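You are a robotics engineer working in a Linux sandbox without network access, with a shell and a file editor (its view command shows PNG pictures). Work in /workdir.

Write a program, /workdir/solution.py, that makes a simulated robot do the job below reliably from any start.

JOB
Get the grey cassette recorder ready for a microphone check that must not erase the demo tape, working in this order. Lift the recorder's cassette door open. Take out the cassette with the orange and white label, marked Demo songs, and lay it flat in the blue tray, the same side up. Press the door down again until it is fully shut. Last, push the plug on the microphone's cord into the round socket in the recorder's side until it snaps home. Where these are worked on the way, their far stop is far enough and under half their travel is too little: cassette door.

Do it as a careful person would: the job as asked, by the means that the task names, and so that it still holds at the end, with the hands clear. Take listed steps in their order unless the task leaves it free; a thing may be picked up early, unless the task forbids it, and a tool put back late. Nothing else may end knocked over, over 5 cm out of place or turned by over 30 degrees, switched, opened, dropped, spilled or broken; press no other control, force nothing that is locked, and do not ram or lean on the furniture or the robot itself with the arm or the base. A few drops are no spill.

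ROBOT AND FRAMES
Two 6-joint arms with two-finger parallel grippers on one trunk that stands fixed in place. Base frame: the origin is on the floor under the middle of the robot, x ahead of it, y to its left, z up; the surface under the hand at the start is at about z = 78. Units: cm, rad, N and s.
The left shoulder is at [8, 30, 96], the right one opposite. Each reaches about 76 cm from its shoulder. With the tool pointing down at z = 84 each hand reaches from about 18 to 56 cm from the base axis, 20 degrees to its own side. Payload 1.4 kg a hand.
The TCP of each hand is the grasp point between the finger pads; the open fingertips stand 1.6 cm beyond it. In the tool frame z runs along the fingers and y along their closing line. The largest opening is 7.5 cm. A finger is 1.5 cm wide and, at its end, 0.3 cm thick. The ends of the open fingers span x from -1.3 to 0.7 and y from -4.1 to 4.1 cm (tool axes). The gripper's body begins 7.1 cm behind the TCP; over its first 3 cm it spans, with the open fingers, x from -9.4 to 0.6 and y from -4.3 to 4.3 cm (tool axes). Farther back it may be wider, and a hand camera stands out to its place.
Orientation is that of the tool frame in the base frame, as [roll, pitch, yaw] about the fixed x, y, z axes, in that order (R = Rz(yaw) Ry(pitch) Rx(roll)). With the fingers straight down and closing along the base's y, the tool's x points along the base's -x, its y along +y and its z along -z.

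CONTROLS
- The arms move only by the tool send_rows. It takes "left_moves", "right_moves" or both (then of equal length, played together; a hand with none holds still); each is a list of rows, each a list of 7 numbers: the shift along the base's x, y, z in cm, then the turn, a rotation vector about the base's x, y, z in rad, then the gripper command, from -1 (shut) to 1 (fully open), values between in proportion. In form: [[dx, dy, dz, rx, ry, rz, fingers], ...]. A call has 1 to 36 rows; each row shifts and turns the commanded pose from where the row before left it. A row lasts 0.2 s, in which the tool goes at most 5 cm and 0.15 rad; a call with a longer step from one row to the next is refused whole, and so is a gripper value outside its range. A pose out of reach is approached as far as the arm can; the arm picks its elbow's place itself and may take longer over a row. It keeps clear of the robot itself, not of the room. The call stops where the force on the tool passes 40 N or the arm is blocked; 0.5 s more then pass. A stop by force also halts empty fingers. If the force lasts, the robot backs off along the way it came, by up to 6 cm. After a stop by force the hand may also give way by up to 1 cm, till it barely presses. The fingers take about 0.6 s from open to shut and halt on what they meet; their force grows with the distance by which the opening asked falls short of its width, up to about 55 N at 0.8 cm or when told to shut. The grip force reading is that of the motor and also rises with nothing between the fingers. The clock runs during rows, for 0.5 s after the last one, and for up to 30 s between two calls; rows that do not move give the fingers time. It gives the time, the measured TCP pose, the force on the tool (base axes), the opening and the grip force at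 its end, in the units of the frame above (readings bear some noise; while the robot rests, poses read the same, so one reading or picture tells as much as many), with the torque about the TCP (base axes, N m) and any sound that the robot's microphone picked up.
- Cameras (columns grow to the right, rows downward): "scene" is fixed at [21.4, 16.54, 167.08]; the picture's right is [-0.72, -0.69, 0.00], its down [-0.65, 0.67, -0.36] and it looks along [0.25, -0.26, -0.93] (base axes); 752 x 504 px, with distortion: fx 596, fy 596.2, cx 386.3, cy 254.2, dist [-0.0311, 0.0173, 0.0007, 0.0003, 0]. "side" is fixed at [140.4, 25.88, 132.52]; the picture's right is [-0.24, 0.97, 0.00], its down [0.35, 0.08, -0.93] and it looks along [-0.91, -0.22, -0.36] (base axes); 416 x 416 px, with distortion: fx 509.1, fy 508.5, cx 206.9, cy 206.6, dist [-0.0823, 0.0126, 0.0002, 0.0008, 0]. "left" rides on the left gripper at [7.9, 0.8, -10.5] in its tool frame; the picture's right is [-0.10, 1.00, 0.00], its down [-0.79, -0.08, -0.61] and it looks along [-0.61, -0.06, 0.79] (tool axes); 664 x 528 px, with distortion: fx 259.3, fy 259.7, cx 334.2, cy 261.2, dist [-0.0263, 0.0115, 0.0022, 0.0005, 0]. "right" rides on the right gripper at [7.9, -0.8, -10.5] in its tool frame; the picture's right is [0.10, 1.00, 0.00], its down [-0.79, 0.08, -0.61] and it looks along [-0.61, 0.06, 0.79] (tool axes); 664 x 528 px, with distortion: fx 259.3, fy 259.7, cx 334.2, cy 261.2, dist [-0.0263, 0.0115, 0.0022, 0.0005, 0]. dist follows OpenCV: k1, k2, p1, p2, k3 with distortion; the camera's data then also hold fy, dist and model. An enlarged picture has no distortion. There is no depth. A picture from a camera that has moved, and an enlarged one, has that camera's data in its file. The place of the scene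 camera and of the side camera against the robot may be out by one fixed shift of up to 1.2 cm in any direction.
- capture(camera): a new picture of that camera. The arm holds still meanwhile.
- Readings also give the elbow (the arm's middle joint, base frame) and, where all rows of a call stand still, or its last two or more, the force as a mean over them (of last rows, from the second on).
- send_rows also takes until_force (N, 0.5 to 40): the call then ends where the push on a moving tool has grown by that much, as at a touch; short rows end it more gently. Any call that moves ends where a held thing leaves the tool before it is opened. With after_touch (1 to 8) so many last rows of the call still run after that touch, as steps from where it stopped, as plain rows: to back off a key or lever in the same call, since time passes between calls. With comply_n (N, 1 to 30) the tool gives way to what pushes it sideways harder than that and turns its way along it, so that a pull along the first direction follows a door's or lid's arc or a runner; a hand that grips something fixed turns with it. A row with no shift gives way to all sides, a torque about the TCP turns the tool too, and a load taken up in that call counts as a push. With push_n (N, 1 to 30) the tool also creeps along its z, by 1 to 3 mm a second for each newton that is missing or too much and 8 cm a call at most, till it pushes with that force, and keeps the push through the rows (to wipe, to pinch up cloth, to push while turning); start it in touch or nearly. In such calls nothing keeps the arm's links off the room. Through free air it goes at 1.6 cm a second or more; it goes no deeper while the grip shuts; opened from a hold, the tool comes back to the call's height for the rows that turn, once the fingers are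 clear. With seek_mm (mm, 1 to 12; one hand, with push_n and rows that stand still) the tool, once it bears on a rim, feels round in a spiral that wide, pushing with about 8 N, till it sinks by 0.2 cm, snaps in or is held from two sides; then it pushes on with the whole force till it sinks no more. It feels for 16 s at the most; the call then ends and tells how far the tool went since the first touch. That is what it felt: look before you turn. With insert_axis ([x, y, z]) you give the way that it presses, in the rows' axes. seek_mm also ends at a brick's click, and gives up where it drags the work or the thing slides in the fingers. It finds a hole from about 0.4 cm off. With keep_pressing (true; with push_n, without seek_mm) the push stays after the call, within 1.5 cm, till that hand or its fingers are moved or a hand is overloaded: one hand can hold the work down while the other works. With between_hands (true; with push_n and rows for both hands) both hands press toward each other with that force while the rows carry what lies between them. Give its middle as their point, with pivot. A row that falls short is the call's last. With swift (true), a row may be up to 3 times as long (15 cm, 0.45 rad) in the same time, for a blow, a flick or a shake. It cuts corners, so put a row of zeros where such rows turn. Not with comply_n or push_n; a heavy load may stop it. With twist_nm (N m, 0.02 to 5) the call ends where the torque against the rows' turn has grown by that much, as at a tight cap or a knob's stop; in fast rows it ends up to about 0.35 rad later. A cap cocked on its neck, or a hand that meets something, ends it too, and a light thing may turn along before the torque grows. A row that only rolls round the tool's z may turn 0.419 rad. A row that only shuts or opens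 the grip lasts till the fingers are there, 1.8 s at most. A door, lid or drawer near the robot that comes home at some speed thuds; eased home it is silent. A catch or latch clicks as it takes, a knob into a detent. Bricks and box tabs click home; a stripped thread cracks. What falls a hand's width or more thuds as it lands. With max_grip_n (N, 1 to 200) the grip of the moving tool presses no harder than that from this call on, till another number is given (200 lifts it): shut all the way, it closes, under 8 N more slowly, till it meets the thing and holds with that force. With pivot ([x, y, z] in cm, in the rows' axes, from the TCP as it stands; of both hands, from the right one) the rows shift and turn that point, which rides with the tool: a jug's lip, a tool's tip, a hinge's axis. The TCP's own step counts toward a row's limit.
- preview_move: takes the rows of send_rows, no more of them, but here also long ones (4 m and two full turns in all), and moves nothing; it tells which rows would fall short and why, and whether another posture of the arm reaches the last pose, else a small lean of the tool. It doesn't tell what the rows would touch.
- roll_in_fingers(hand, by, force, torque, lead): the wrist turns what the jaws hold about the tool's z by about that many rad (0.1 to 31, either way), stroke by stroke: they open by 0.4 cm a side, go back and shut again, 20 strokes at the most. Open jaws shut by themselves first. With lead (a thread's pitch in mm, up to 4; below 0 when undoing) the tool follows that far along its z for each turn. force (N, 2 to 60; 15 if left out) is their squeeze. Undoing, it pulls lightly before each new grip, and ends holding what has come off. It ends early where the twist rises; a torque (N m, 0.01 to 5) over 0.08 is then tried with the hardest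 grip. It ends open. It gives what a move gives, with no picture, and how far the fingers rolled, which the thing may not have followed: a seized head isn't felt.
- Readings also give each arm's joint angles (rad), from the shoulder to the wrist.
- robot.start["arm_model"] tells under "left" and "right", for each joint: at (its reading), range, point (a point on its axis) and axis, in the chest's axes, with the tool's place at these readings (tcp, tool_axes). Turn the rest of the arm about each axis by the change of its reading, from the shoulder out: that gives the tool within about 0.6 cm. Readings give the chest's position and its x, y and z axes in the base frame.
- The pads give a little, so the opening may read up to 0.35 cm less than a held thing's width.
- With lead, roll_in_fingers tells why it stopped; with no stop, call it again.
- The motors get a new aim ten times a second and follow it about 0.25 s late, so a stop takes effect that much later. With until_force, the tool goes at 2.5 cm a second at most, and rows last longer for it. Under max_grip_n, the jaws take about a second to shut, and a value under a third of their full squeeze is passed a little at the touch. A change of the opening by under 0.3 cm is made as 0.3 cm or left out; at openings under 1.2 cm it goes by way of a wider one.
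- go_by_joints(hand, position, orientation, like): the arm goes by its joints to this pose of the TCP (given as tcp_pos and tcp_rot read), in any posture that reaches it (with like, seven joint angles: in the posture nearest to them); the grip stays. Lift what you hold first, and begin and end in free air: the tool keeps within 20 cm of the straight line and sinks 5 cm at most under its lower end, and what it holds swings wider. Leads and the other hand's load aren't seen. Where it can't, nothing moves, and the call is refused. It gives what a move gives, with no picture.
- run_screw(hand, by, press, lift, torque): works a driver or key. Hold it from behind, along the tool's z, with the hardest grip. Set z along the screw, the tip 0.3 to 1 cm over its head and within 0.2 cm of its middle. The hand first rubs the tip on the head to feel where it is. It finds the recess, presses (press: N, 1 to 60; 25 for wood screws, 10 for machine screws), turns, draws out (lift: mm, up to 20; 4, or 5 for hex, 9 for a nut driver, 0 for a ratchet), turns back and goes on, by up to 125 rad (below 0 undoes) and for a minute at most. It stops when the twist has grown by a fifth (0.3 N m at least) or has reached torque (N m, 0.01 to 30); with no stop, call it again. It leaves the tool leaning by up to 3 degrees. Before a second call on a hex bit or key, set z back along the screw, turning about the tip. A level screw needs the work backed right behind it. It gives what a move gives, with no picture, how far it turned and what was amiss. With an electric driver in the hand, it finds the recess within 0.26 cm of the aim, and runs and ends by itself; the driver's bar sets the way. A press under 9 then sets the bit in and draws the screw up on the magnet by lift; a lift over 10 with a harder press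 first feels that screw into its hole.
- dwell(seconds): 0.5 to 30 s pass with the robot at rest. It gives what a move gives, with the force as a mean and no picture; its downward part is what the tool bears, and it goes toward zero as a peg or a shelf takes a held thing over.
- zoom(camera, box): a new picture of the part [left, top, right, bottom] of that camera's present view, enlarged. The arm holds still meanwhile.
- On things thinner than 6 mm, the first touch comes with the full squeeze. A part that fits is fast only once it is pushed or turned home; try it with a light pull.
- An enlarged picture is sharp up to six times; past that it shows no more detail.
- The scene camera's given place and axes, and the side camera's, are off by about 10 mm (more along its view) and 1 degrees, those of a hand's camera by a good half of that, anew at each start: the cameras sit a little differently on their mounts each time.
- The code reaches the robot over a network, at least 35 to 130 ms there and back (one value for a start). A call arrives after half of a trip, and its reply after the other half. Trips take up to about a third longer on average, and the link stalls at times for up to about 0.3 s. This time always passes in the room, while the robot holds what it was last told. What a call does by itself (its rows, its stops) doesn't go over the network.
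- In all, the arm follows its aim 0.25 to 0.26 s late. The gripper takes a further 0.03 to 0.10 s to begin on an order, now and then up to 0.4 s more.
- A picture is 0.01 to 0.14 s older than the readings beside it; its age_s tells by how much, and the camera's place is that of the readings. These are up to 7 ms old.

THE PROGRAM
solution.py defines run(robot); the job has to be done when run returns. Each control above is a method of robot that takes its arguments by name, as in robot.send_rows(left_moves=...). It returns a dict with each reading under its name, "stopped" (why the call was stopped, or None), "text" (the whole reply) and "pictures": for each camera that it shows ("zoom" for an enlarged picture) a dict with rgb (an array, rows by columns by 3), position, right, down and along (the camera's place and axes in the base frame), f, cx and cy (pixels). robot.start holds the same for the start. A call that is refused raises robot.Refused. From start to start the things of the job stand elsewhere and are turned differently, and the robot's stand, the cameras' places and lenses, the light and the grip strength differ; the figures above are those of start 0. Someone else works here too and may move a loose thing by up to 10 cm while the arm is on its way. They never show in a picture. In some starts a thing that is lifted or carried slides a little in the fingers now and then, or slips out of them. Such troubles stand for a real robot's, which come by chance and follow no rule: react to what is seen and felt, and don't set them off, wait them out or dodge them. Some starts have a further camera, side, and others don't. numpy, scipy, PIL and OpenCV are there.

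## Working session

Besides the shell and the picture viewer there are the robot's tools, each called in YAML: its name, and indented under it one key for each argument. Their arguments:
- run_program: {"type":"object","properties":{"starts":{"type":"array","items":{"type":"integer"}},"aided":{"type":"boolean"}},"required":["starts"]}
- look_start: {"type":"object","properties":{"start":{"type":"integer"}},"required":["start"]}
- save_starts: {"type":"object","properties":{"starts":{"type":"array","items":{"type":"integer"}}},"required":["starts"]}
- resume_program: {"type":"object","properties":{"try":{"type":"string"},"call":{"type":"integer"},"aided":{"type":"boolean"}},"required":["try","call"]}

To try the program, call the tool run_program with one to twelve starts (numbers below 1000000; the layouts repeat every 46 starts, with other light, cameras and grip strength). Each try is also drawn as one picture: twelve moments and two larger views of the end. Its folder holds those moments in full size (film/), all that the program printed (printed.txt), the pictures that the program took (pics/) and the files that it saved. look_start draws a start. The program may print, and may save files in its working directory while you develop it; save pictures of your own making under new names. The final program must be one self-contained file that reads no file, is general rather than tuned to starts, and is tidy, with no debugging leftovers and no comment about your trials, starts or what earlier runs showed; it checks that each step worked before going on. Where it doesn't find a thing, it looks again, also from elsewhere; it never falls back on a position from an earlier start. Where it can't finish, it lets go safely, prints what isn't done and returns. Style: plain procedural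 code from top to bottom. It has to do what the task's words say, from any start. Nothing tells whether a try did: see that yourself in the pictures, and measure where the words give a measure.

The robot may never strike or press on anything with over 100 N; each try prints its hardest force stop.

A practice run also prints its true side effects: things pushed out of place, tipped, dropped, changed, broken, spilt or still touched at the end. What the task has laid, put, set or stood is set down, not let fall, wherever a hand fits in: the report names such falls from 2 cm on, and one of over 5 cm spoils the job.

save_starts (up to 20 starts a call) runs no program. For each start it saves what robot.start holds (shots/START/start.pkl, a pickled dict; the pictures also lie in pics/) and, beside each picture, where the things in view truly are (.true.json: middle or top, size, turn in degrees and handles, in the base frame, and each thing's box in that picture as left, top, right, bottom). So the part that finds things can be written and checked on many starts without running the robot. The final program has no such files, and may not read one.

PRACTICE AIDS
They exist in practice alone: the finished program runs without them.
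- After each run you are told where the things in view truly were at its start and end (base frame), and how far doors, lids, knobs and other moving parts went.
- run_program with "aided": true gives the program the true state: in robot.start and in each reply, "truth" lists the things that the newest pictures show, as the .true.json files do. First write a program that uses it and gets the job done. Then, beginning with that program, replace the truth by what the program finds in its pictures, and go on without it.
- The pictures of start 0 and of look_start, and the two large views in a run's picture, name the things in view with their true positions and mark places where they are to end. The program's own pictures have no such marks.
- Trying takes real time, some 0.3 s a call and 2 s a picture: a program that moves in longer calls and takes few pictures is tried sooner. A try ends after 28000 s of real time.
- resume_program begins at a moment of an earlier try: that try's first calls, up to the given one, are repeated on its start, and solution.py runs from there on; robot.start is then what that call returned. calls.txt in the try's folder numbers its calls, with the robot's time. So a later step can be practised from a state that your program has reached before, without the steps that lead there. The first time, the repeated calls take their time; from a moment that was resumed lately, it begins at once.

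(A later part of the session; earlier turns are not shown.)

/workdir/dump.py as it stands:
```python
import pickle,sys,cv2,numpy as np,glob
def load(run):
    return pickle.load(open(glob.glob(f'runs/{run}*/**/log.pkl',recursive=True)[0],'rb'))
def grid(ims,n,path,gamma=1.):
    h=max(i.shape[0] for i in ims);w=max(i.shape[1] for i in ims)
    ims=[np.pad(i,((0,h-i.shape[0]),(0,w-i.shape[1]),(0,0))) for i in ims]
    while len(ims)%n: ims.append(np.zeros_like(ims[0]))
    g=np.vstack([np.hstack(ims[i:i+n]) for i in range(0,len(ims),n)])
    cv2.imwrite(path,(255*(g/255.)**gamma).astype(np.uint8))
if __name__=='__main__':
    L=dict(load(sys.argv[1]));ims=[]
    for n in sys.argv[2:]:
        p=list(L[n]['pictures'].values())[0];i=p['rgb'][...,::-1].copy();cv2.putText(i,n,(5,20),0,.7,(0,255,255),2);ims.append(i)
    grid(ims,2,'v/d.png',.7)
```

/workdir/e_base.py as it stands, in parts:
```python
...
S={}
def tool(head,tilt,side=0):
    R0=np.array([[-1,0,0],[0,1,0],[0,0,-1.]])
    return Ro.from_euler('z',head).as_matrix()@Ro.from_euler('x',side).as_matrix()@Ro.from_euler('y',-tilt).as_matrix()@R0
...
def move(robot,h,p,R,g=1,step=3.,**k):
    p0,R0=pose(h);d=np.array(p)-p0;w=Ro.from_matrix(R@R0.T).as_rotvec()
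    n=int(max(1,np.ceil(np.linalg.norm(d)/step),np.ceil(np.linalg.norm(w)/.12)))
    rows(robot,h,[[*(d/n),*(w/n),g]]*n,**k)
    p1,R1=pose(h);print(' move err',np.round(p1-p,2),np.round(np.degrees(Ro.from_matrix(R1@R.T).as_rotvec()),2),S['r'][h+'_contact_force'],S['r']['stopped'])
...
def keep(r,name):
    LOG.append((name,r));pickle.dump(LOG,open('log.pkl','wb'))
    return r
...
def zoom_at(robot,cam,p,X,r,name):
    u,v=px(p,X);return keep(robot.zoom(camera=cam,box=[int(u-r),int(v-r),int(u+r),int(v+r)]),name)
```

View /workdir/v/d.png

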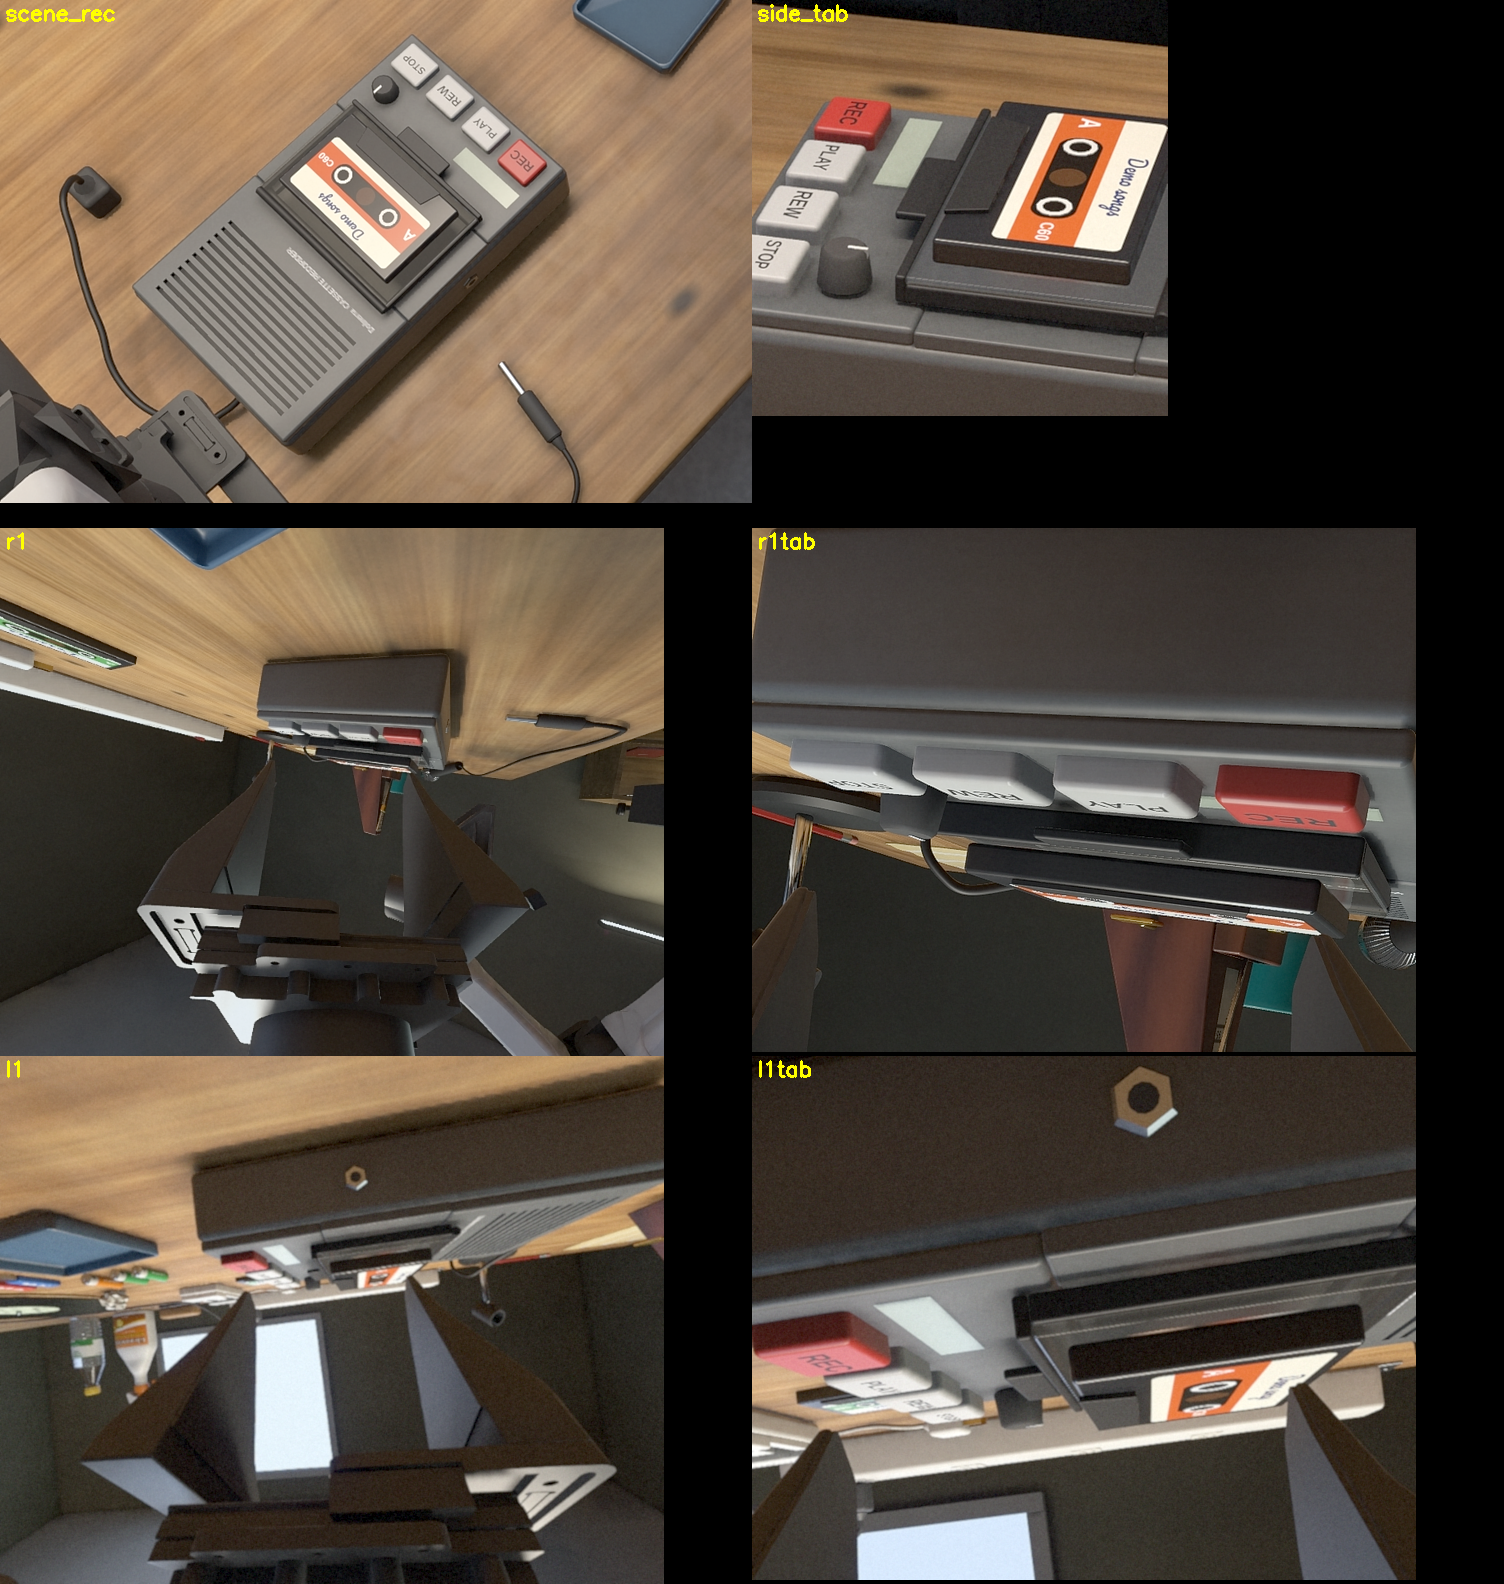

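```bash
cd /workdir; python3 dump.py 003 plug tips l1sock side_hand scene_hand side
```

```text
(no output)
```

View /workdir/v/d.png

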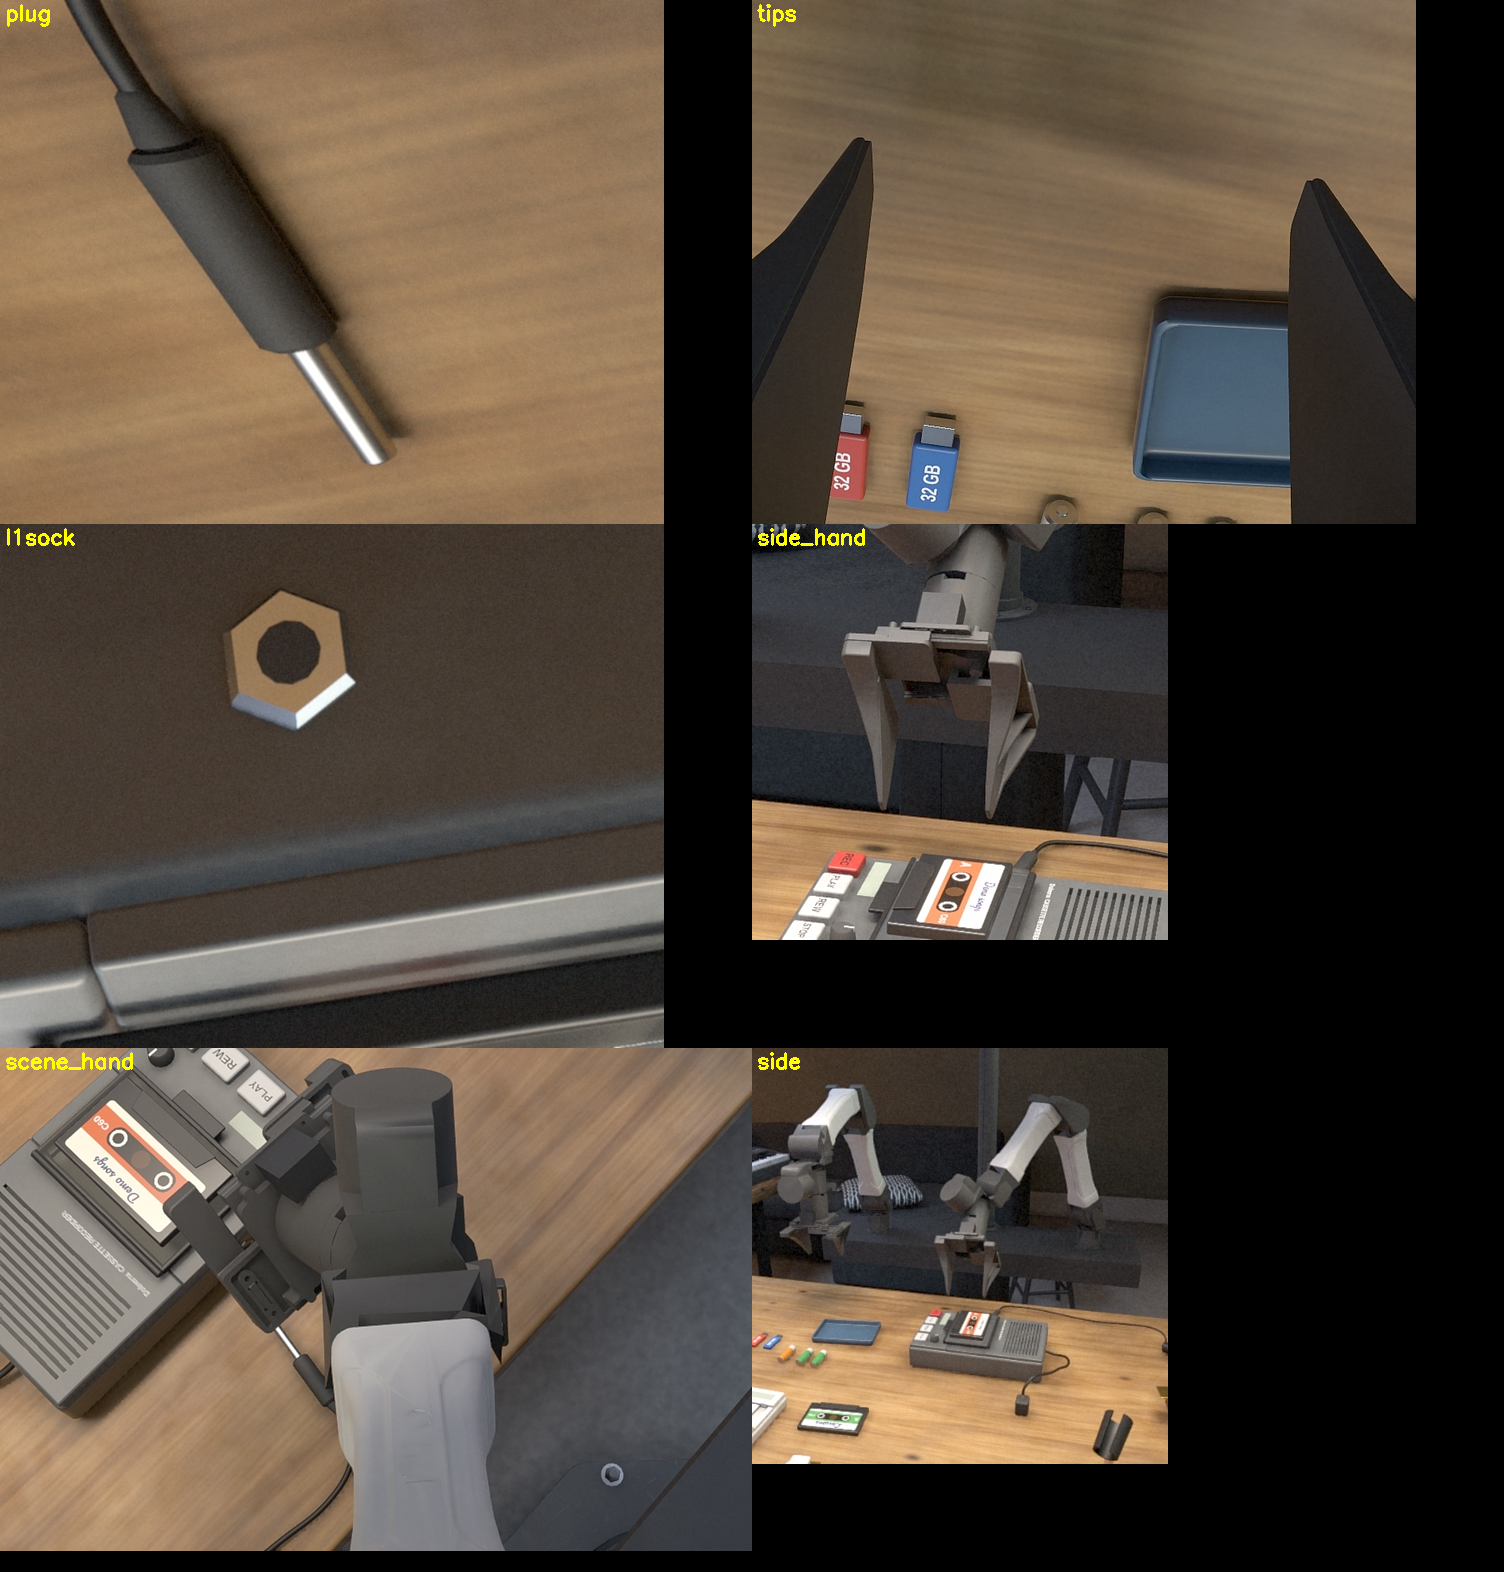

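```bash
cd /workdir
cat > e2.py <<'E'
def run(robot):
    S['r']=robot.start;keep(robot.start,'start')
    P=robot.start['pictures']
    T={t['name']:t for t in robot.start['truth']}
    c=np.array(T['cassette door']['centre'])+[0,2.4,0];c[2]=0
    zoom_at(robot,'scene',P['scene'],c+[0,0,83],105,'scene_rec')
    zoom_at(robot,'scene',P['scene'],c+[0,-6,83],60,'scene_keys')
    zoom_at(robot,'scene',P['scene'],T['blue battery tray']['centre'],60,'scene_tray')
    zoom_at(robot,'scene',P['scene'],T['microphone plug']['centre'],45,'scene_plug')
    k=0
    for h,home,sgn in(('right',[40,-30,92],1),('left',[40,30,92],-1)):
        keep(robot.zoom(camera=h,box=[220,170,440,345]),'tips_'+h)
        for (dx,dy,z,hd,ti) in [(-12,-4*sgn,97,25,15),(-9,-4*sgn,96,25,30),(-4,-4,95,25,45),(-3,-4,92,25,45),(-3,-4,89.5,25,45),(-3,-4,89.5,25,55),(-3,-4,92,0,50),(-3,-4,92,55,50),(-10,-3,90,0,35),(-14,-3,85,0,35),(-14,-3,96,0,20)]:
            p=c+[dx,dy,z];R=tool(np.radians(hd*sgn),np.radians(ti))
            for i in range(2): move(robot,h,p,R)
            r=robot.capture(camera=h);r['state']=S['r'];keep(r,f'{h}{k}');k+=1
        move(robot,h,home,tool(0,0))
E
cat e_base.py e2.py > solution.py
```

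```text
(no output)
```

run_program:
  starts: [13,22]
  aided: true

```text
start 13: the program ran to its end; ended at 59 s after 74 calls; force stops 0; side effects: none; picture: runs/004_start13/film.png
truly, at the start (base frame, cm): cassette door middle [54.0, 7.6, 83.8], turned to -0.0 degrees (shut 0.0, open 100.0); cassette tape middle [54.0, 8.0, 84.5], turned 0.0 degrees; blue battery tray middle [51.8, -19.7, 78.7], turned -33.0 degrees; microphone plug middle [37.2, 10.1, 78.6], turned -100.0 degrees; recorder microphone socket middle [46.5, 7.0, 80.4], turned -90.0 degrees; microphone cord middle [35.6, 29.4, 79.0]; recorder mains cord middle [60.9, 24.1, 81.5]; usb stick middle [60.6, -32.5, 78.4], turned 90.0 degrees; usb stick middle [60.6, -36.0, 78.4], turned 90.0 degrees; cassette recorder middle [54.0, 10.0, 80.5], turned 0.0 degrees; rechargeable battery middle [64.0, -27.0, 78.7], turned -180.0 degrees; tempo weight middle [60.4, 46.7, 92.2], slid to 4.0 (shut 0.0, open 8.5); metronome catch middle [58.4, 48.4, 81.5], slid to 1.59 (shut 0.0, open 1.6); rechargeable battery middle [64.0, -23.0, 78.7], turned -180.0 degrees; microphone middle [48.6, 52.8, 79.9], turned 145.0 degrees; rechargeable battery middle [64.0, -20.0, 78.7], turned -180.0 degrees
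truly, at the end (base frame, cm): cassette door middle [54.0, 7.6, 83.8], turned to -0.0 degrees (shut 0.0, open 100.0); cassette tape middle [54.0, 8.0, 84.5], turned 0.0 degrees; blue battery tray middle [51.8, -19.7, 78.7], turned -33.0 degrees; microphone plug middle [37.2, 10.1, 78.6], turned -100.0 degrees; recorder microphone socket middle [46.5, 7.0, 80.4], turned -90.0 degrees; microphone cord middle [35.6, 29.4, 79.0]; recorder mains cord middle [60.9, 24.1, 81.5]; usb stick middle [60.6, -32.5, 78.4], turned 90.0 degrees; usb stick middle [60.6, -36.0, 78.4], turned 90.0 degrees; cassette recorder middle [54.0, 10.0, 80.5], turned 0.0 degrees; rechargeable battery middle [64.0, -27.0, 78.7], turned -180.0 degrees; metronome catch middle [58.4, 48.4, 81.5], slid to 1.59 (shut 0.0, open 1.6); rechargeable battery middle [64.0, -23.0, 78.7], turned -180.0 degrees; rechargeable battery middle [64.0, -20.0, 78.7], turned -180.0 degrees; metronome winding key middle [66.5, 42.9, 83.0], turned to -0.0 degrees (shut 0.0, open 360.0); recorder record button middle [48.9, -0.6, 83.2], slid to -0.0 (shut 0.0, open 0.3)
truly, parts that move: cassette door turns from 0 (shut) to 100 (open) degrees: -0 at the start, -0 to -0 on the way, -0 at the end; tempo weight slides from 0 (shut) to 85 (open) mm: 40 at the start, 40 to 40 on the way, 40 at the end; metronome catch slides from 0 (shut) to 16 (open) mm: 15.9 at the start, 15.9 to 15.9 on the way, 15.9 at the end; recorder record button slides from 0 (shut) to 3 (open) mm: -0 at the start, -0 to -0 on the way, -0 at the end; recorder play button slides from 0 (shut) to 3 (open) mm: -0 at the start, -0 to -0 on the way, -0 at the end; recorder rewind button slides from 0 (shut) to 3 (open) mm: -0 at the start, -0 to -0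 on the way, -0 at the end; recorder volume knob turns from 0 (shut) to 270 (open) degrees: 135 at the start, 135 to 135 on the way, 135 at the end; recorder stop button slides from 0 (shut) to 3 (open) mm: -0 at the start, -0 to -0 on the way, -0 at the end
0.02 -0.27] [-0.06  0.16  0.21] [0.6, 0.7, -0.9] None
 move err [-0.09 -0.04  1.14] [ 0.06 -0.88  0.28] [-6.6, -9.1, -2.4] None
 move err [-0.07  0.03  0.02] [-0.32 -0.19 -0.11] [-4.7, -6.1, 0.2] None
 move err [-0.07  0.16 -0.44] [-0.09  0.23 -0.78] [-5.3, -2.6, -2.7] None
 move err [ 0.   -0.04 -0.38] [-0.29 -0.05  0.19] [-2.0, -1.2, -1.0] None
 move err [0.26 0.09 0.94] [ 0.5  -0.47  0.56] [1.4, 1.5, 0.6] None
 move err [0.01 0.19 0.35] [ 0.5  -0.18 -0.14] [-2.2, -4.3, 0.5] None
 move err [-0.24 -0.12 -1.33] [-1.27  1.41  0.26] [4.3, 5.1, 0.2] None
 move err [ 0.06 -0.07 -0.15] [-0.26 -0.12 -0.28] [3.9, 4.9, -1.9] None
 move err [-0.16 -0.24  0.95] [ 0.94 -1.32 -0.14] [-7.1, -8.3, -3.5] None
 move err [-0.11 -0.05 -0.4 ] [-0.36  0.12 -0.09] [-2.3, -3.7, -0.7] None
 move err [0.37 0.28 0.06] [-0.38  0.12 -0.43] [-3.0, 0.3, -1.1] None
 move err [-0.16  0.1   0.29] [-0.23 -0.03  0.33] [0.4, -0.8, 0.4] None
 move err [-0.11 -0.05  0.16] [ 0.05 -0.1   0.01] [-0.8, 1.7, 1.0] None
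 move err [ 0.23 -0.28 -0.66] [ 0.49  0.63 -0.2 ] [2.3, -0.5, 0.3] None
 move err [ 0.12  0.03 -0.02] [ 0.18 -0.04 -0.08] [3.3, -3.0, 0.3] None
 move err [-0.23  0.46  0.45] [-0.19 -0.26 -0.25] [-4.9, 2.7, -0.4] None
 move err [-0.1   0.   -0.33] [0.07 0.31 0.04] [-5.0, 4.2, -1.7] None
 move err [ 0.29 -0.48  0.7 ] [-0.59 -0.84  0.08] [-2.0, 0.8, 1.7] None
 move err [-0.05 -0.16 -0.06] [-0.   -0.35 -0.04] [-1.2, -0.7, 0.9] None
 move err [-0.08  0.23 -0.02] [0.26 0.22 0.07] [-0.8, -0.8, 1.4] None
 move err [ 0.01  0.02 -0.01] [-0.1  -0.06 -0.14] [-5.4, 2.5, -0.2] None
 move err [ 0.02  0.09 -1.04] [ 0.4   1.45 -0.25] [7.9, -3.5, -0.9] None
 move err [0.15 0.27 0.03] [ 0.12 -0.18  0.59] [3.1, -1.4, -1.1] None
 move err [-0.12 -0.12  0.97] [-0.31 -1.34 -0.41] [-2.4, 2.7, -1.2] None
 move err [-0.12 -0.02 -0.18] [ 0.32 -0.02 -0.12] [-4.1, 3.5, 0.2] None
 move err [-0.01 -0.27 -0.12] [ 0.06 -0.21  0.44] [-6.6, 1.8, -0.4] None
 move err [ 0.   -0.06 -0.07] [ 0.24 -0.18  0.01] [-3.6, 0.9, -0.8] None
 move err [0.11 0.26 0.18] [-1.15 -0.01 -0.37] [-4.0, 2.6, 0.0] None
 move err [ 0.06  0.04 -0.2 ] [0.17 0.62 0.15] [-4.9, 3.5, -1.5] None
 move err [ 0.09 -0.02 -0.32] [0.59 0.79 0.32] [1.4, -0.7, -1.0] None
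 move err [ 0.06  0.06 -0.07] [ 0.07 -0.01  0.14] [5.9, -4.8, -1.8] None
 move err [-0.52 -0.24  0.53] [-0.36 -1.2  -0.45] [-6.2, 3.7, -2.8] None
 move err [0.07 0.09 0.09] [-0.09  0.    0.29] [-5.6, 2.6, -2.3] None
 move err [ 0.14  0.09 -0.14] [ 0.44 -0.   -0.02] [-2.3, -0.8, -1.2] None

start 22: the program ran to its end; ended at 57 s after 74 calls; force stops 0; side effects: none; picture: runs/004_start22/film.png
truly, at the start (base frame, cm): cassette door middle [59.0, 7.6, 83.8], turned to -0.0 degrees (shut 0.0, open 100.0); cassette tape middle [59.0, 8.0, 84.5], turned 0.0 degrees; blue battery tray middle [50.7, -22.5, 78.7], turned -4.0 degrees; microphone plug middle [42.2, 10.1, 78.6], turned -100.0 degrees; recorder microphone socket middle [51.5, 7.0, 80.4], turned -90.0 degrees; microphone cord middle [40.6, 29.4, 79.0]; usb stick middle [65.6, -32.5, 78.4], turned 90.0 degrees; recorder mains cord middle [65.9, 24.1, 81.5]; usb stick middle [65.6, -36.0, 78.4], turned 90.0 degrees; cassette recorder middle [59.0, 10.0, 80.5], turned 0.0 degrees; microphone middle [53.6, 52.8, 79.9], turned 145.0 degrees; rechargeable battery middle [69.0, -27.0, 78.7], turned -180.0 degrees; tempo weight middle [65.4, 46.7, 92.2], slid to 4.0 (shut 0.0, open 8.5); rechargeable battery middle [69.0, -23.0, 78.7], turned -180.0 degrees; rechargeable battery middle [69.0, -20.0, 78.7], turned -180.0 degrees; metronome pendulum middle [65.3, 49.8, 82.1], turned to 16.8 degrees (shut -36.0, open 36.0)
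truly, at the end (base frame, cm): cassette door middle [59.0, 7.6, 83.8], turned to -0.0 degrees (shut 0.0, open 100.0); cassette tape middle [59.0, 8.0, 84.5], turned 0.0 degrees; blue battery tray middle [50.7, -22.5, 78.7], turned -4.0 degrees; microphone plug middle [42.2, 10.1, 78.6], turned -100.0 degrees; recorder microphone socket middle [51.5, 7.0, 80.4], turned -90.0 degrees; microphone cord middle [40.6, 29.4, 79.0]; recorder mains cord middle [65.9, 24.1, 81.5]; usb stick middle [65.6, -32.5, 78.4], turned 90.0 degrees; cassette recorder middle [59.0, 10.0, 80.5], turned 0.0 degrees; usb stick middle [65.6, -36.0, 78.4], turned 90.0 degrees; tempo weight middle [65.4, 46.7, 92.2], slid to 4.0 (shut 0.0, open 8.5); metronome catch middle [63.4, 48.4, 81.5], slid to 1.59 (shut 0.0, open 1.6); rechargeable battery middle [69.0, -27.0, 78.7], turned -180.0 degrees; rechargeable battery middle [69.0, -23.0, 78.7], turned -180.0 degrees; metronome pendulum middle [65.3, 49.8, 82.1], turned to 16.8 degrees (shut -36.0, open 36.0); rechargeable battery middle [69.0, -20.0, 78.7], turned -180.0 degrees
truly, parts that move: cassette door turns from 0 (shut) to 100 (open) degrees: -0 at the start, -0 to -0 on the way, -0 at the end; tempo weight slides from 0 (shut) to 85 (open) mm: 40 at the start, 40 to 40 on the way, 40 at the end; metronome pendulum turns from -36 (shut) to 36 (open) degrees: 16.8 at the start, 16.8 to 16.8 on the way, 16.8 at the end; recorder record button slides from 0 (shut) to 3 (open) mm: -0 at the start, -0 to -0 on the way, -0 at the end; recorder play button slides from 0 (shut) to 3 (open) mm: -0 at the start, -0 to -0 on the way, -0 at the end; recorder rewind button slides from 0 (shut) to 3 (open) mm: -0 at the start, -0 to -0 on the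 way, -0 at the end; recorder stop button slides from 0 (shut) to 3 (open) mm: -0 at the start, -0 to -0 on the way, -0 at the end; recorder volume knob turns from 0 (shut) to 270 (open) degrees: 135 at the start, 135 to 135 on the way, 135 at the end
2 -0.13] [-0.01 -0.26 -0.04] [-3.7, -3.4, -1.3] None
 move err [0.05 0.11 1.31] [ 0.17 -0.99  0.23] [-10.3, -10.3, -2.7] None
 move err [0.08 0.13 0.36] [-0.06 -0.42  0.14] [4.5, 4.8, 0.9] None
 move err [0.1  0.08 0.36] [ 0.18 -0.78 -0.55] [-9.9, -5.5, -0.7] None
 move err [-0.17 -0.04 -0.5 ] [-0.39  0.3  -0.11] [-4.6, -1.8, 0.6] None
 move err [ 0.02 -0.23 -0.26] [0.73 0.28 0.6 ] [-8.8, -10.7, -3.0] None
 move err [0.02 0.   0.2 ] [0.17 0.16 0.03] [-0.7, -0.7, -0.4] None
 move err [ 0.06 -0.02 -1.05] [-0.65  1.19 -0.12] [4.2, 4.6, 0.6] None
 move err [-0.11 -0.09 -0.32] [-0.31  0.22 -0.12] [4.5, 4.5, -2.4] None
 move err [ 0.05  0.31 -2.35] [ 0.8  -6.7  -0.08] [-5.4, -4.6, -0.4] None
 move err [-0.04  0.24 -2.42] [ 0.54 -6.53 -0.08] [-3.5, -2.9, -1.2] None
 move err [-0.02  0.17 -0.13] [-0.49  0.   -0.49] [-5.6, 0.4, -1.2] None
 move err [-0.13  0.12  0.27] [-0.3  -0.31  0.58] [-9.2, 3.7, -3.6] None
 move err [ 0.08  0.03 -0.01] [-0.09  0.28  0.05] [-5.1, 2.4, -1.9] None
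 move err [ 0.04 -0.2  -0.51] [ 0.9   0.44 -0.12] [7.3, -3.3, 2.5] None
 move err [ 0.06 -0.05 -0.12] [-0.12  0.16 -0.29] [6.6, -3.4, 1.0] None
 move err [-0.05  0.28  1.08] [-0.53 -0.99 -0.14] [3.8, -2.2, 1.6] None
 move err [-0.07  0.05 -0.29] [ 0.25  0.1  -0.23] [-0.4, 0.5, 1.2] None
 move err [ 0.05 -0.38  0.39] [-0.   -0.54  0.1 ] [-3.2, 2.1, 2.0] None
 move err [ 0.03 -0.06  0.03] [-0.06 -0.07  0.19] [0.0, -1.3, 1.3] None
 move err [ 0.   -0.04 -0.19] [0.07 0.18 0.2 ] [0.8, -0.9, 1.8] None
 move err [ 0.02  0.01 -0.25] [-0.31  0.36 -0.04] [-5.7, 1.8, 0.0] None
 move err [-0.09  0.13 -1.02] [ 0.36  1.47 -0.01] [5.9, -2.8, -1.0] None
 move err [ 0.02 -0.04  0.01] [ 0.02 -0.08 -0.23] [7.8, -3.8, -0.7] None
 move err [-0.01  0.32  0.97] [ 0.13 -1.28  0.07] [-7.7, 5.3, -1.1] None
 move err [-0.01  0.11 -0.15] [ 0.24 -0.13 -0.09] [-5.0, 3.7, -0.7] None
 move err [-0.07 -0.29  0.18] [ 0.11 -0.09  0.35] [-9.3, 2.1, -1.6] None
 move err [ 0.04 -0.04 -0.09] [0.32 0.01 0.11] [-3.0, 0.8, -0.2] None
 move err [ 0.01  0.14 -0.11] [-0.64 -0.12 -0.36] [-5.3, 4.9, -0.3] None
 move err [0.02 0.06 0.05] [ 0.07  0.11 -0.15] [-2.7, 2.4, -0.5] None
 move err [ 0.08 -0.13 -0.76] [0.74 0.79 0.02] [6.5, -4.2, -0.4] None
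 move err [-0.06  0.07  0.06] [-0.07 -0.29  0.15] [6.5, -4.9, -1.3] None
 move err [-0.12  0.05  0.62] [-0.57 -0.68 -0.12] [-3.3, 0.8, -1.5] None
 move err [-0.04  0.02  0.16] [-0.09 -0.11  0.17] [-3.4, 1.6, -0.4] None
 move err [ 0.53 -0.03 -0.01] [ 0.9  -0.63  0.5 ] [3.6, -0.1, 2.4] None
```

```bash
ls /workdir/runs
```

```text
003_start0
004_start13
004_start22
```

```bash
cd /workdir; cat > ortho.py <<'E'
import numpy as np,cv2,sys
from dump import load
def P(p,X):
    d=X-p['position'];x,y,z=d@p['right'],d@p['down'],d@p['along']
    return p['cx']+p['f']*x/z,p['cy']+p['f']*y/z
def ortho(p,x0,x1,y0,y1,z,s):
    # image right = -y, up = +x
    ys=y1-(np.arange(int((y1-y0)*s))+.5)/s;xs=x1-(np.arange(int((x1-x0)*s))+.5)/s
    Y,X=np.meshgrid(ys,xs);u,v=P(p,np.dstack([X,Y,0*X+z]))
    return cv2.remap(p['rgb'][...,::-1].copy(),u.astype('f'),v.astype('f'),cv2.INTER_CUBIC)
if __name__=='__main__':
    L=dict(load('004_start13'))
    p=L['scene_rec']['pictures']['zoom'];print(p['f'],p['position'])
    im=ortho(p,44,64,-5,25,83,50)
    im=(255*(im/255.)**.7).astype('uint8')
    for y in range(-5,26):
        u=int((25-y)*50);cv2.line(im,(u,0),(u,12),(0,255,255));cv2.putText(im,str(y-10),(u-8,28),0,.45,(0,255,255))
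    for x in range(44,65):
        v=int((64-x)*50);cv2.line(im,(0,v),(12,v),(0,255,255));cv2.putText(im,str(x-54),(14,v+4),0,.45,(0,255,255))
    cv2.imwrite('v/d.png',im)
E
python3 ortho.py
```

```text
1495.7 [ 34.6   -2.05 171.36]
```

View /workdir/v/d.png

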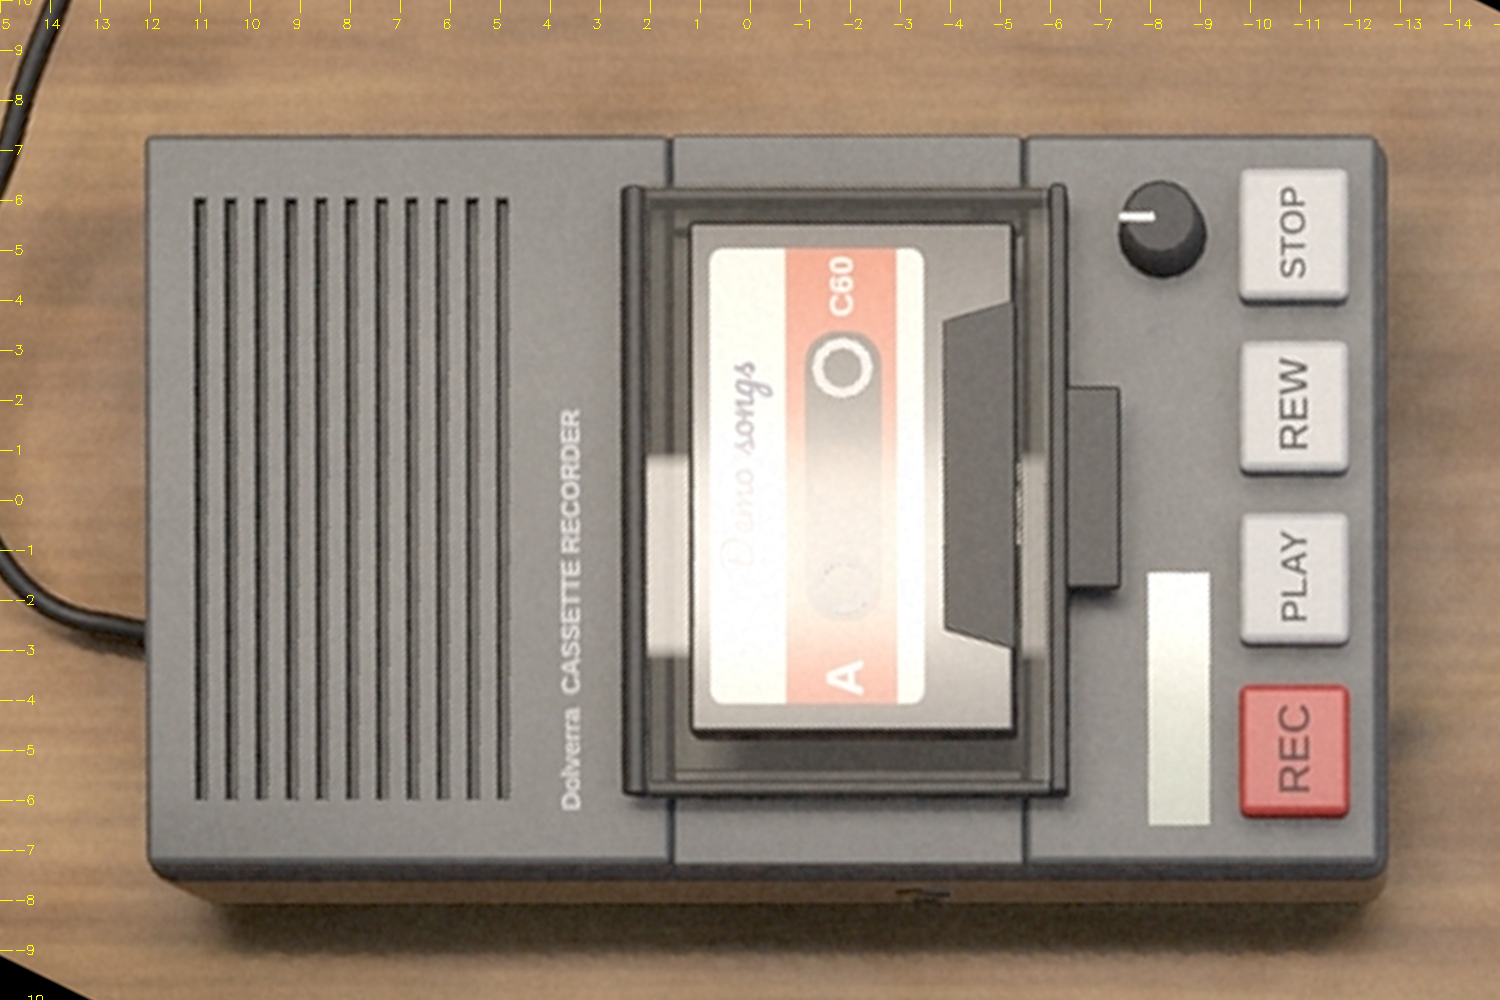

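```bash
cd /workdir
python3 - <<'E'
from dump import *
L=dict(load('004_start22'))
ims=[]
for n in ['right0','right1','right2','right3','right4','right5','left17','left19','left20']:
    i=list(L[n]['pictures'].values())[0]['rgb'][:400,:,::-1].copy();i=cv2.resize(i,None,fx=.75,fy=.75,interpolation=cv2.INTER_AREA);cv2.putText(i,n,(5,20),0,.7,(0,255,255),2);ims.append(i)
grid(ims,3,'v/d.png',.8)
print(L['right0'].keys())
E
```

```text
dict_keys(['stopped', 'text', 'taken', 'truth', 'pictures', 'state'])
```

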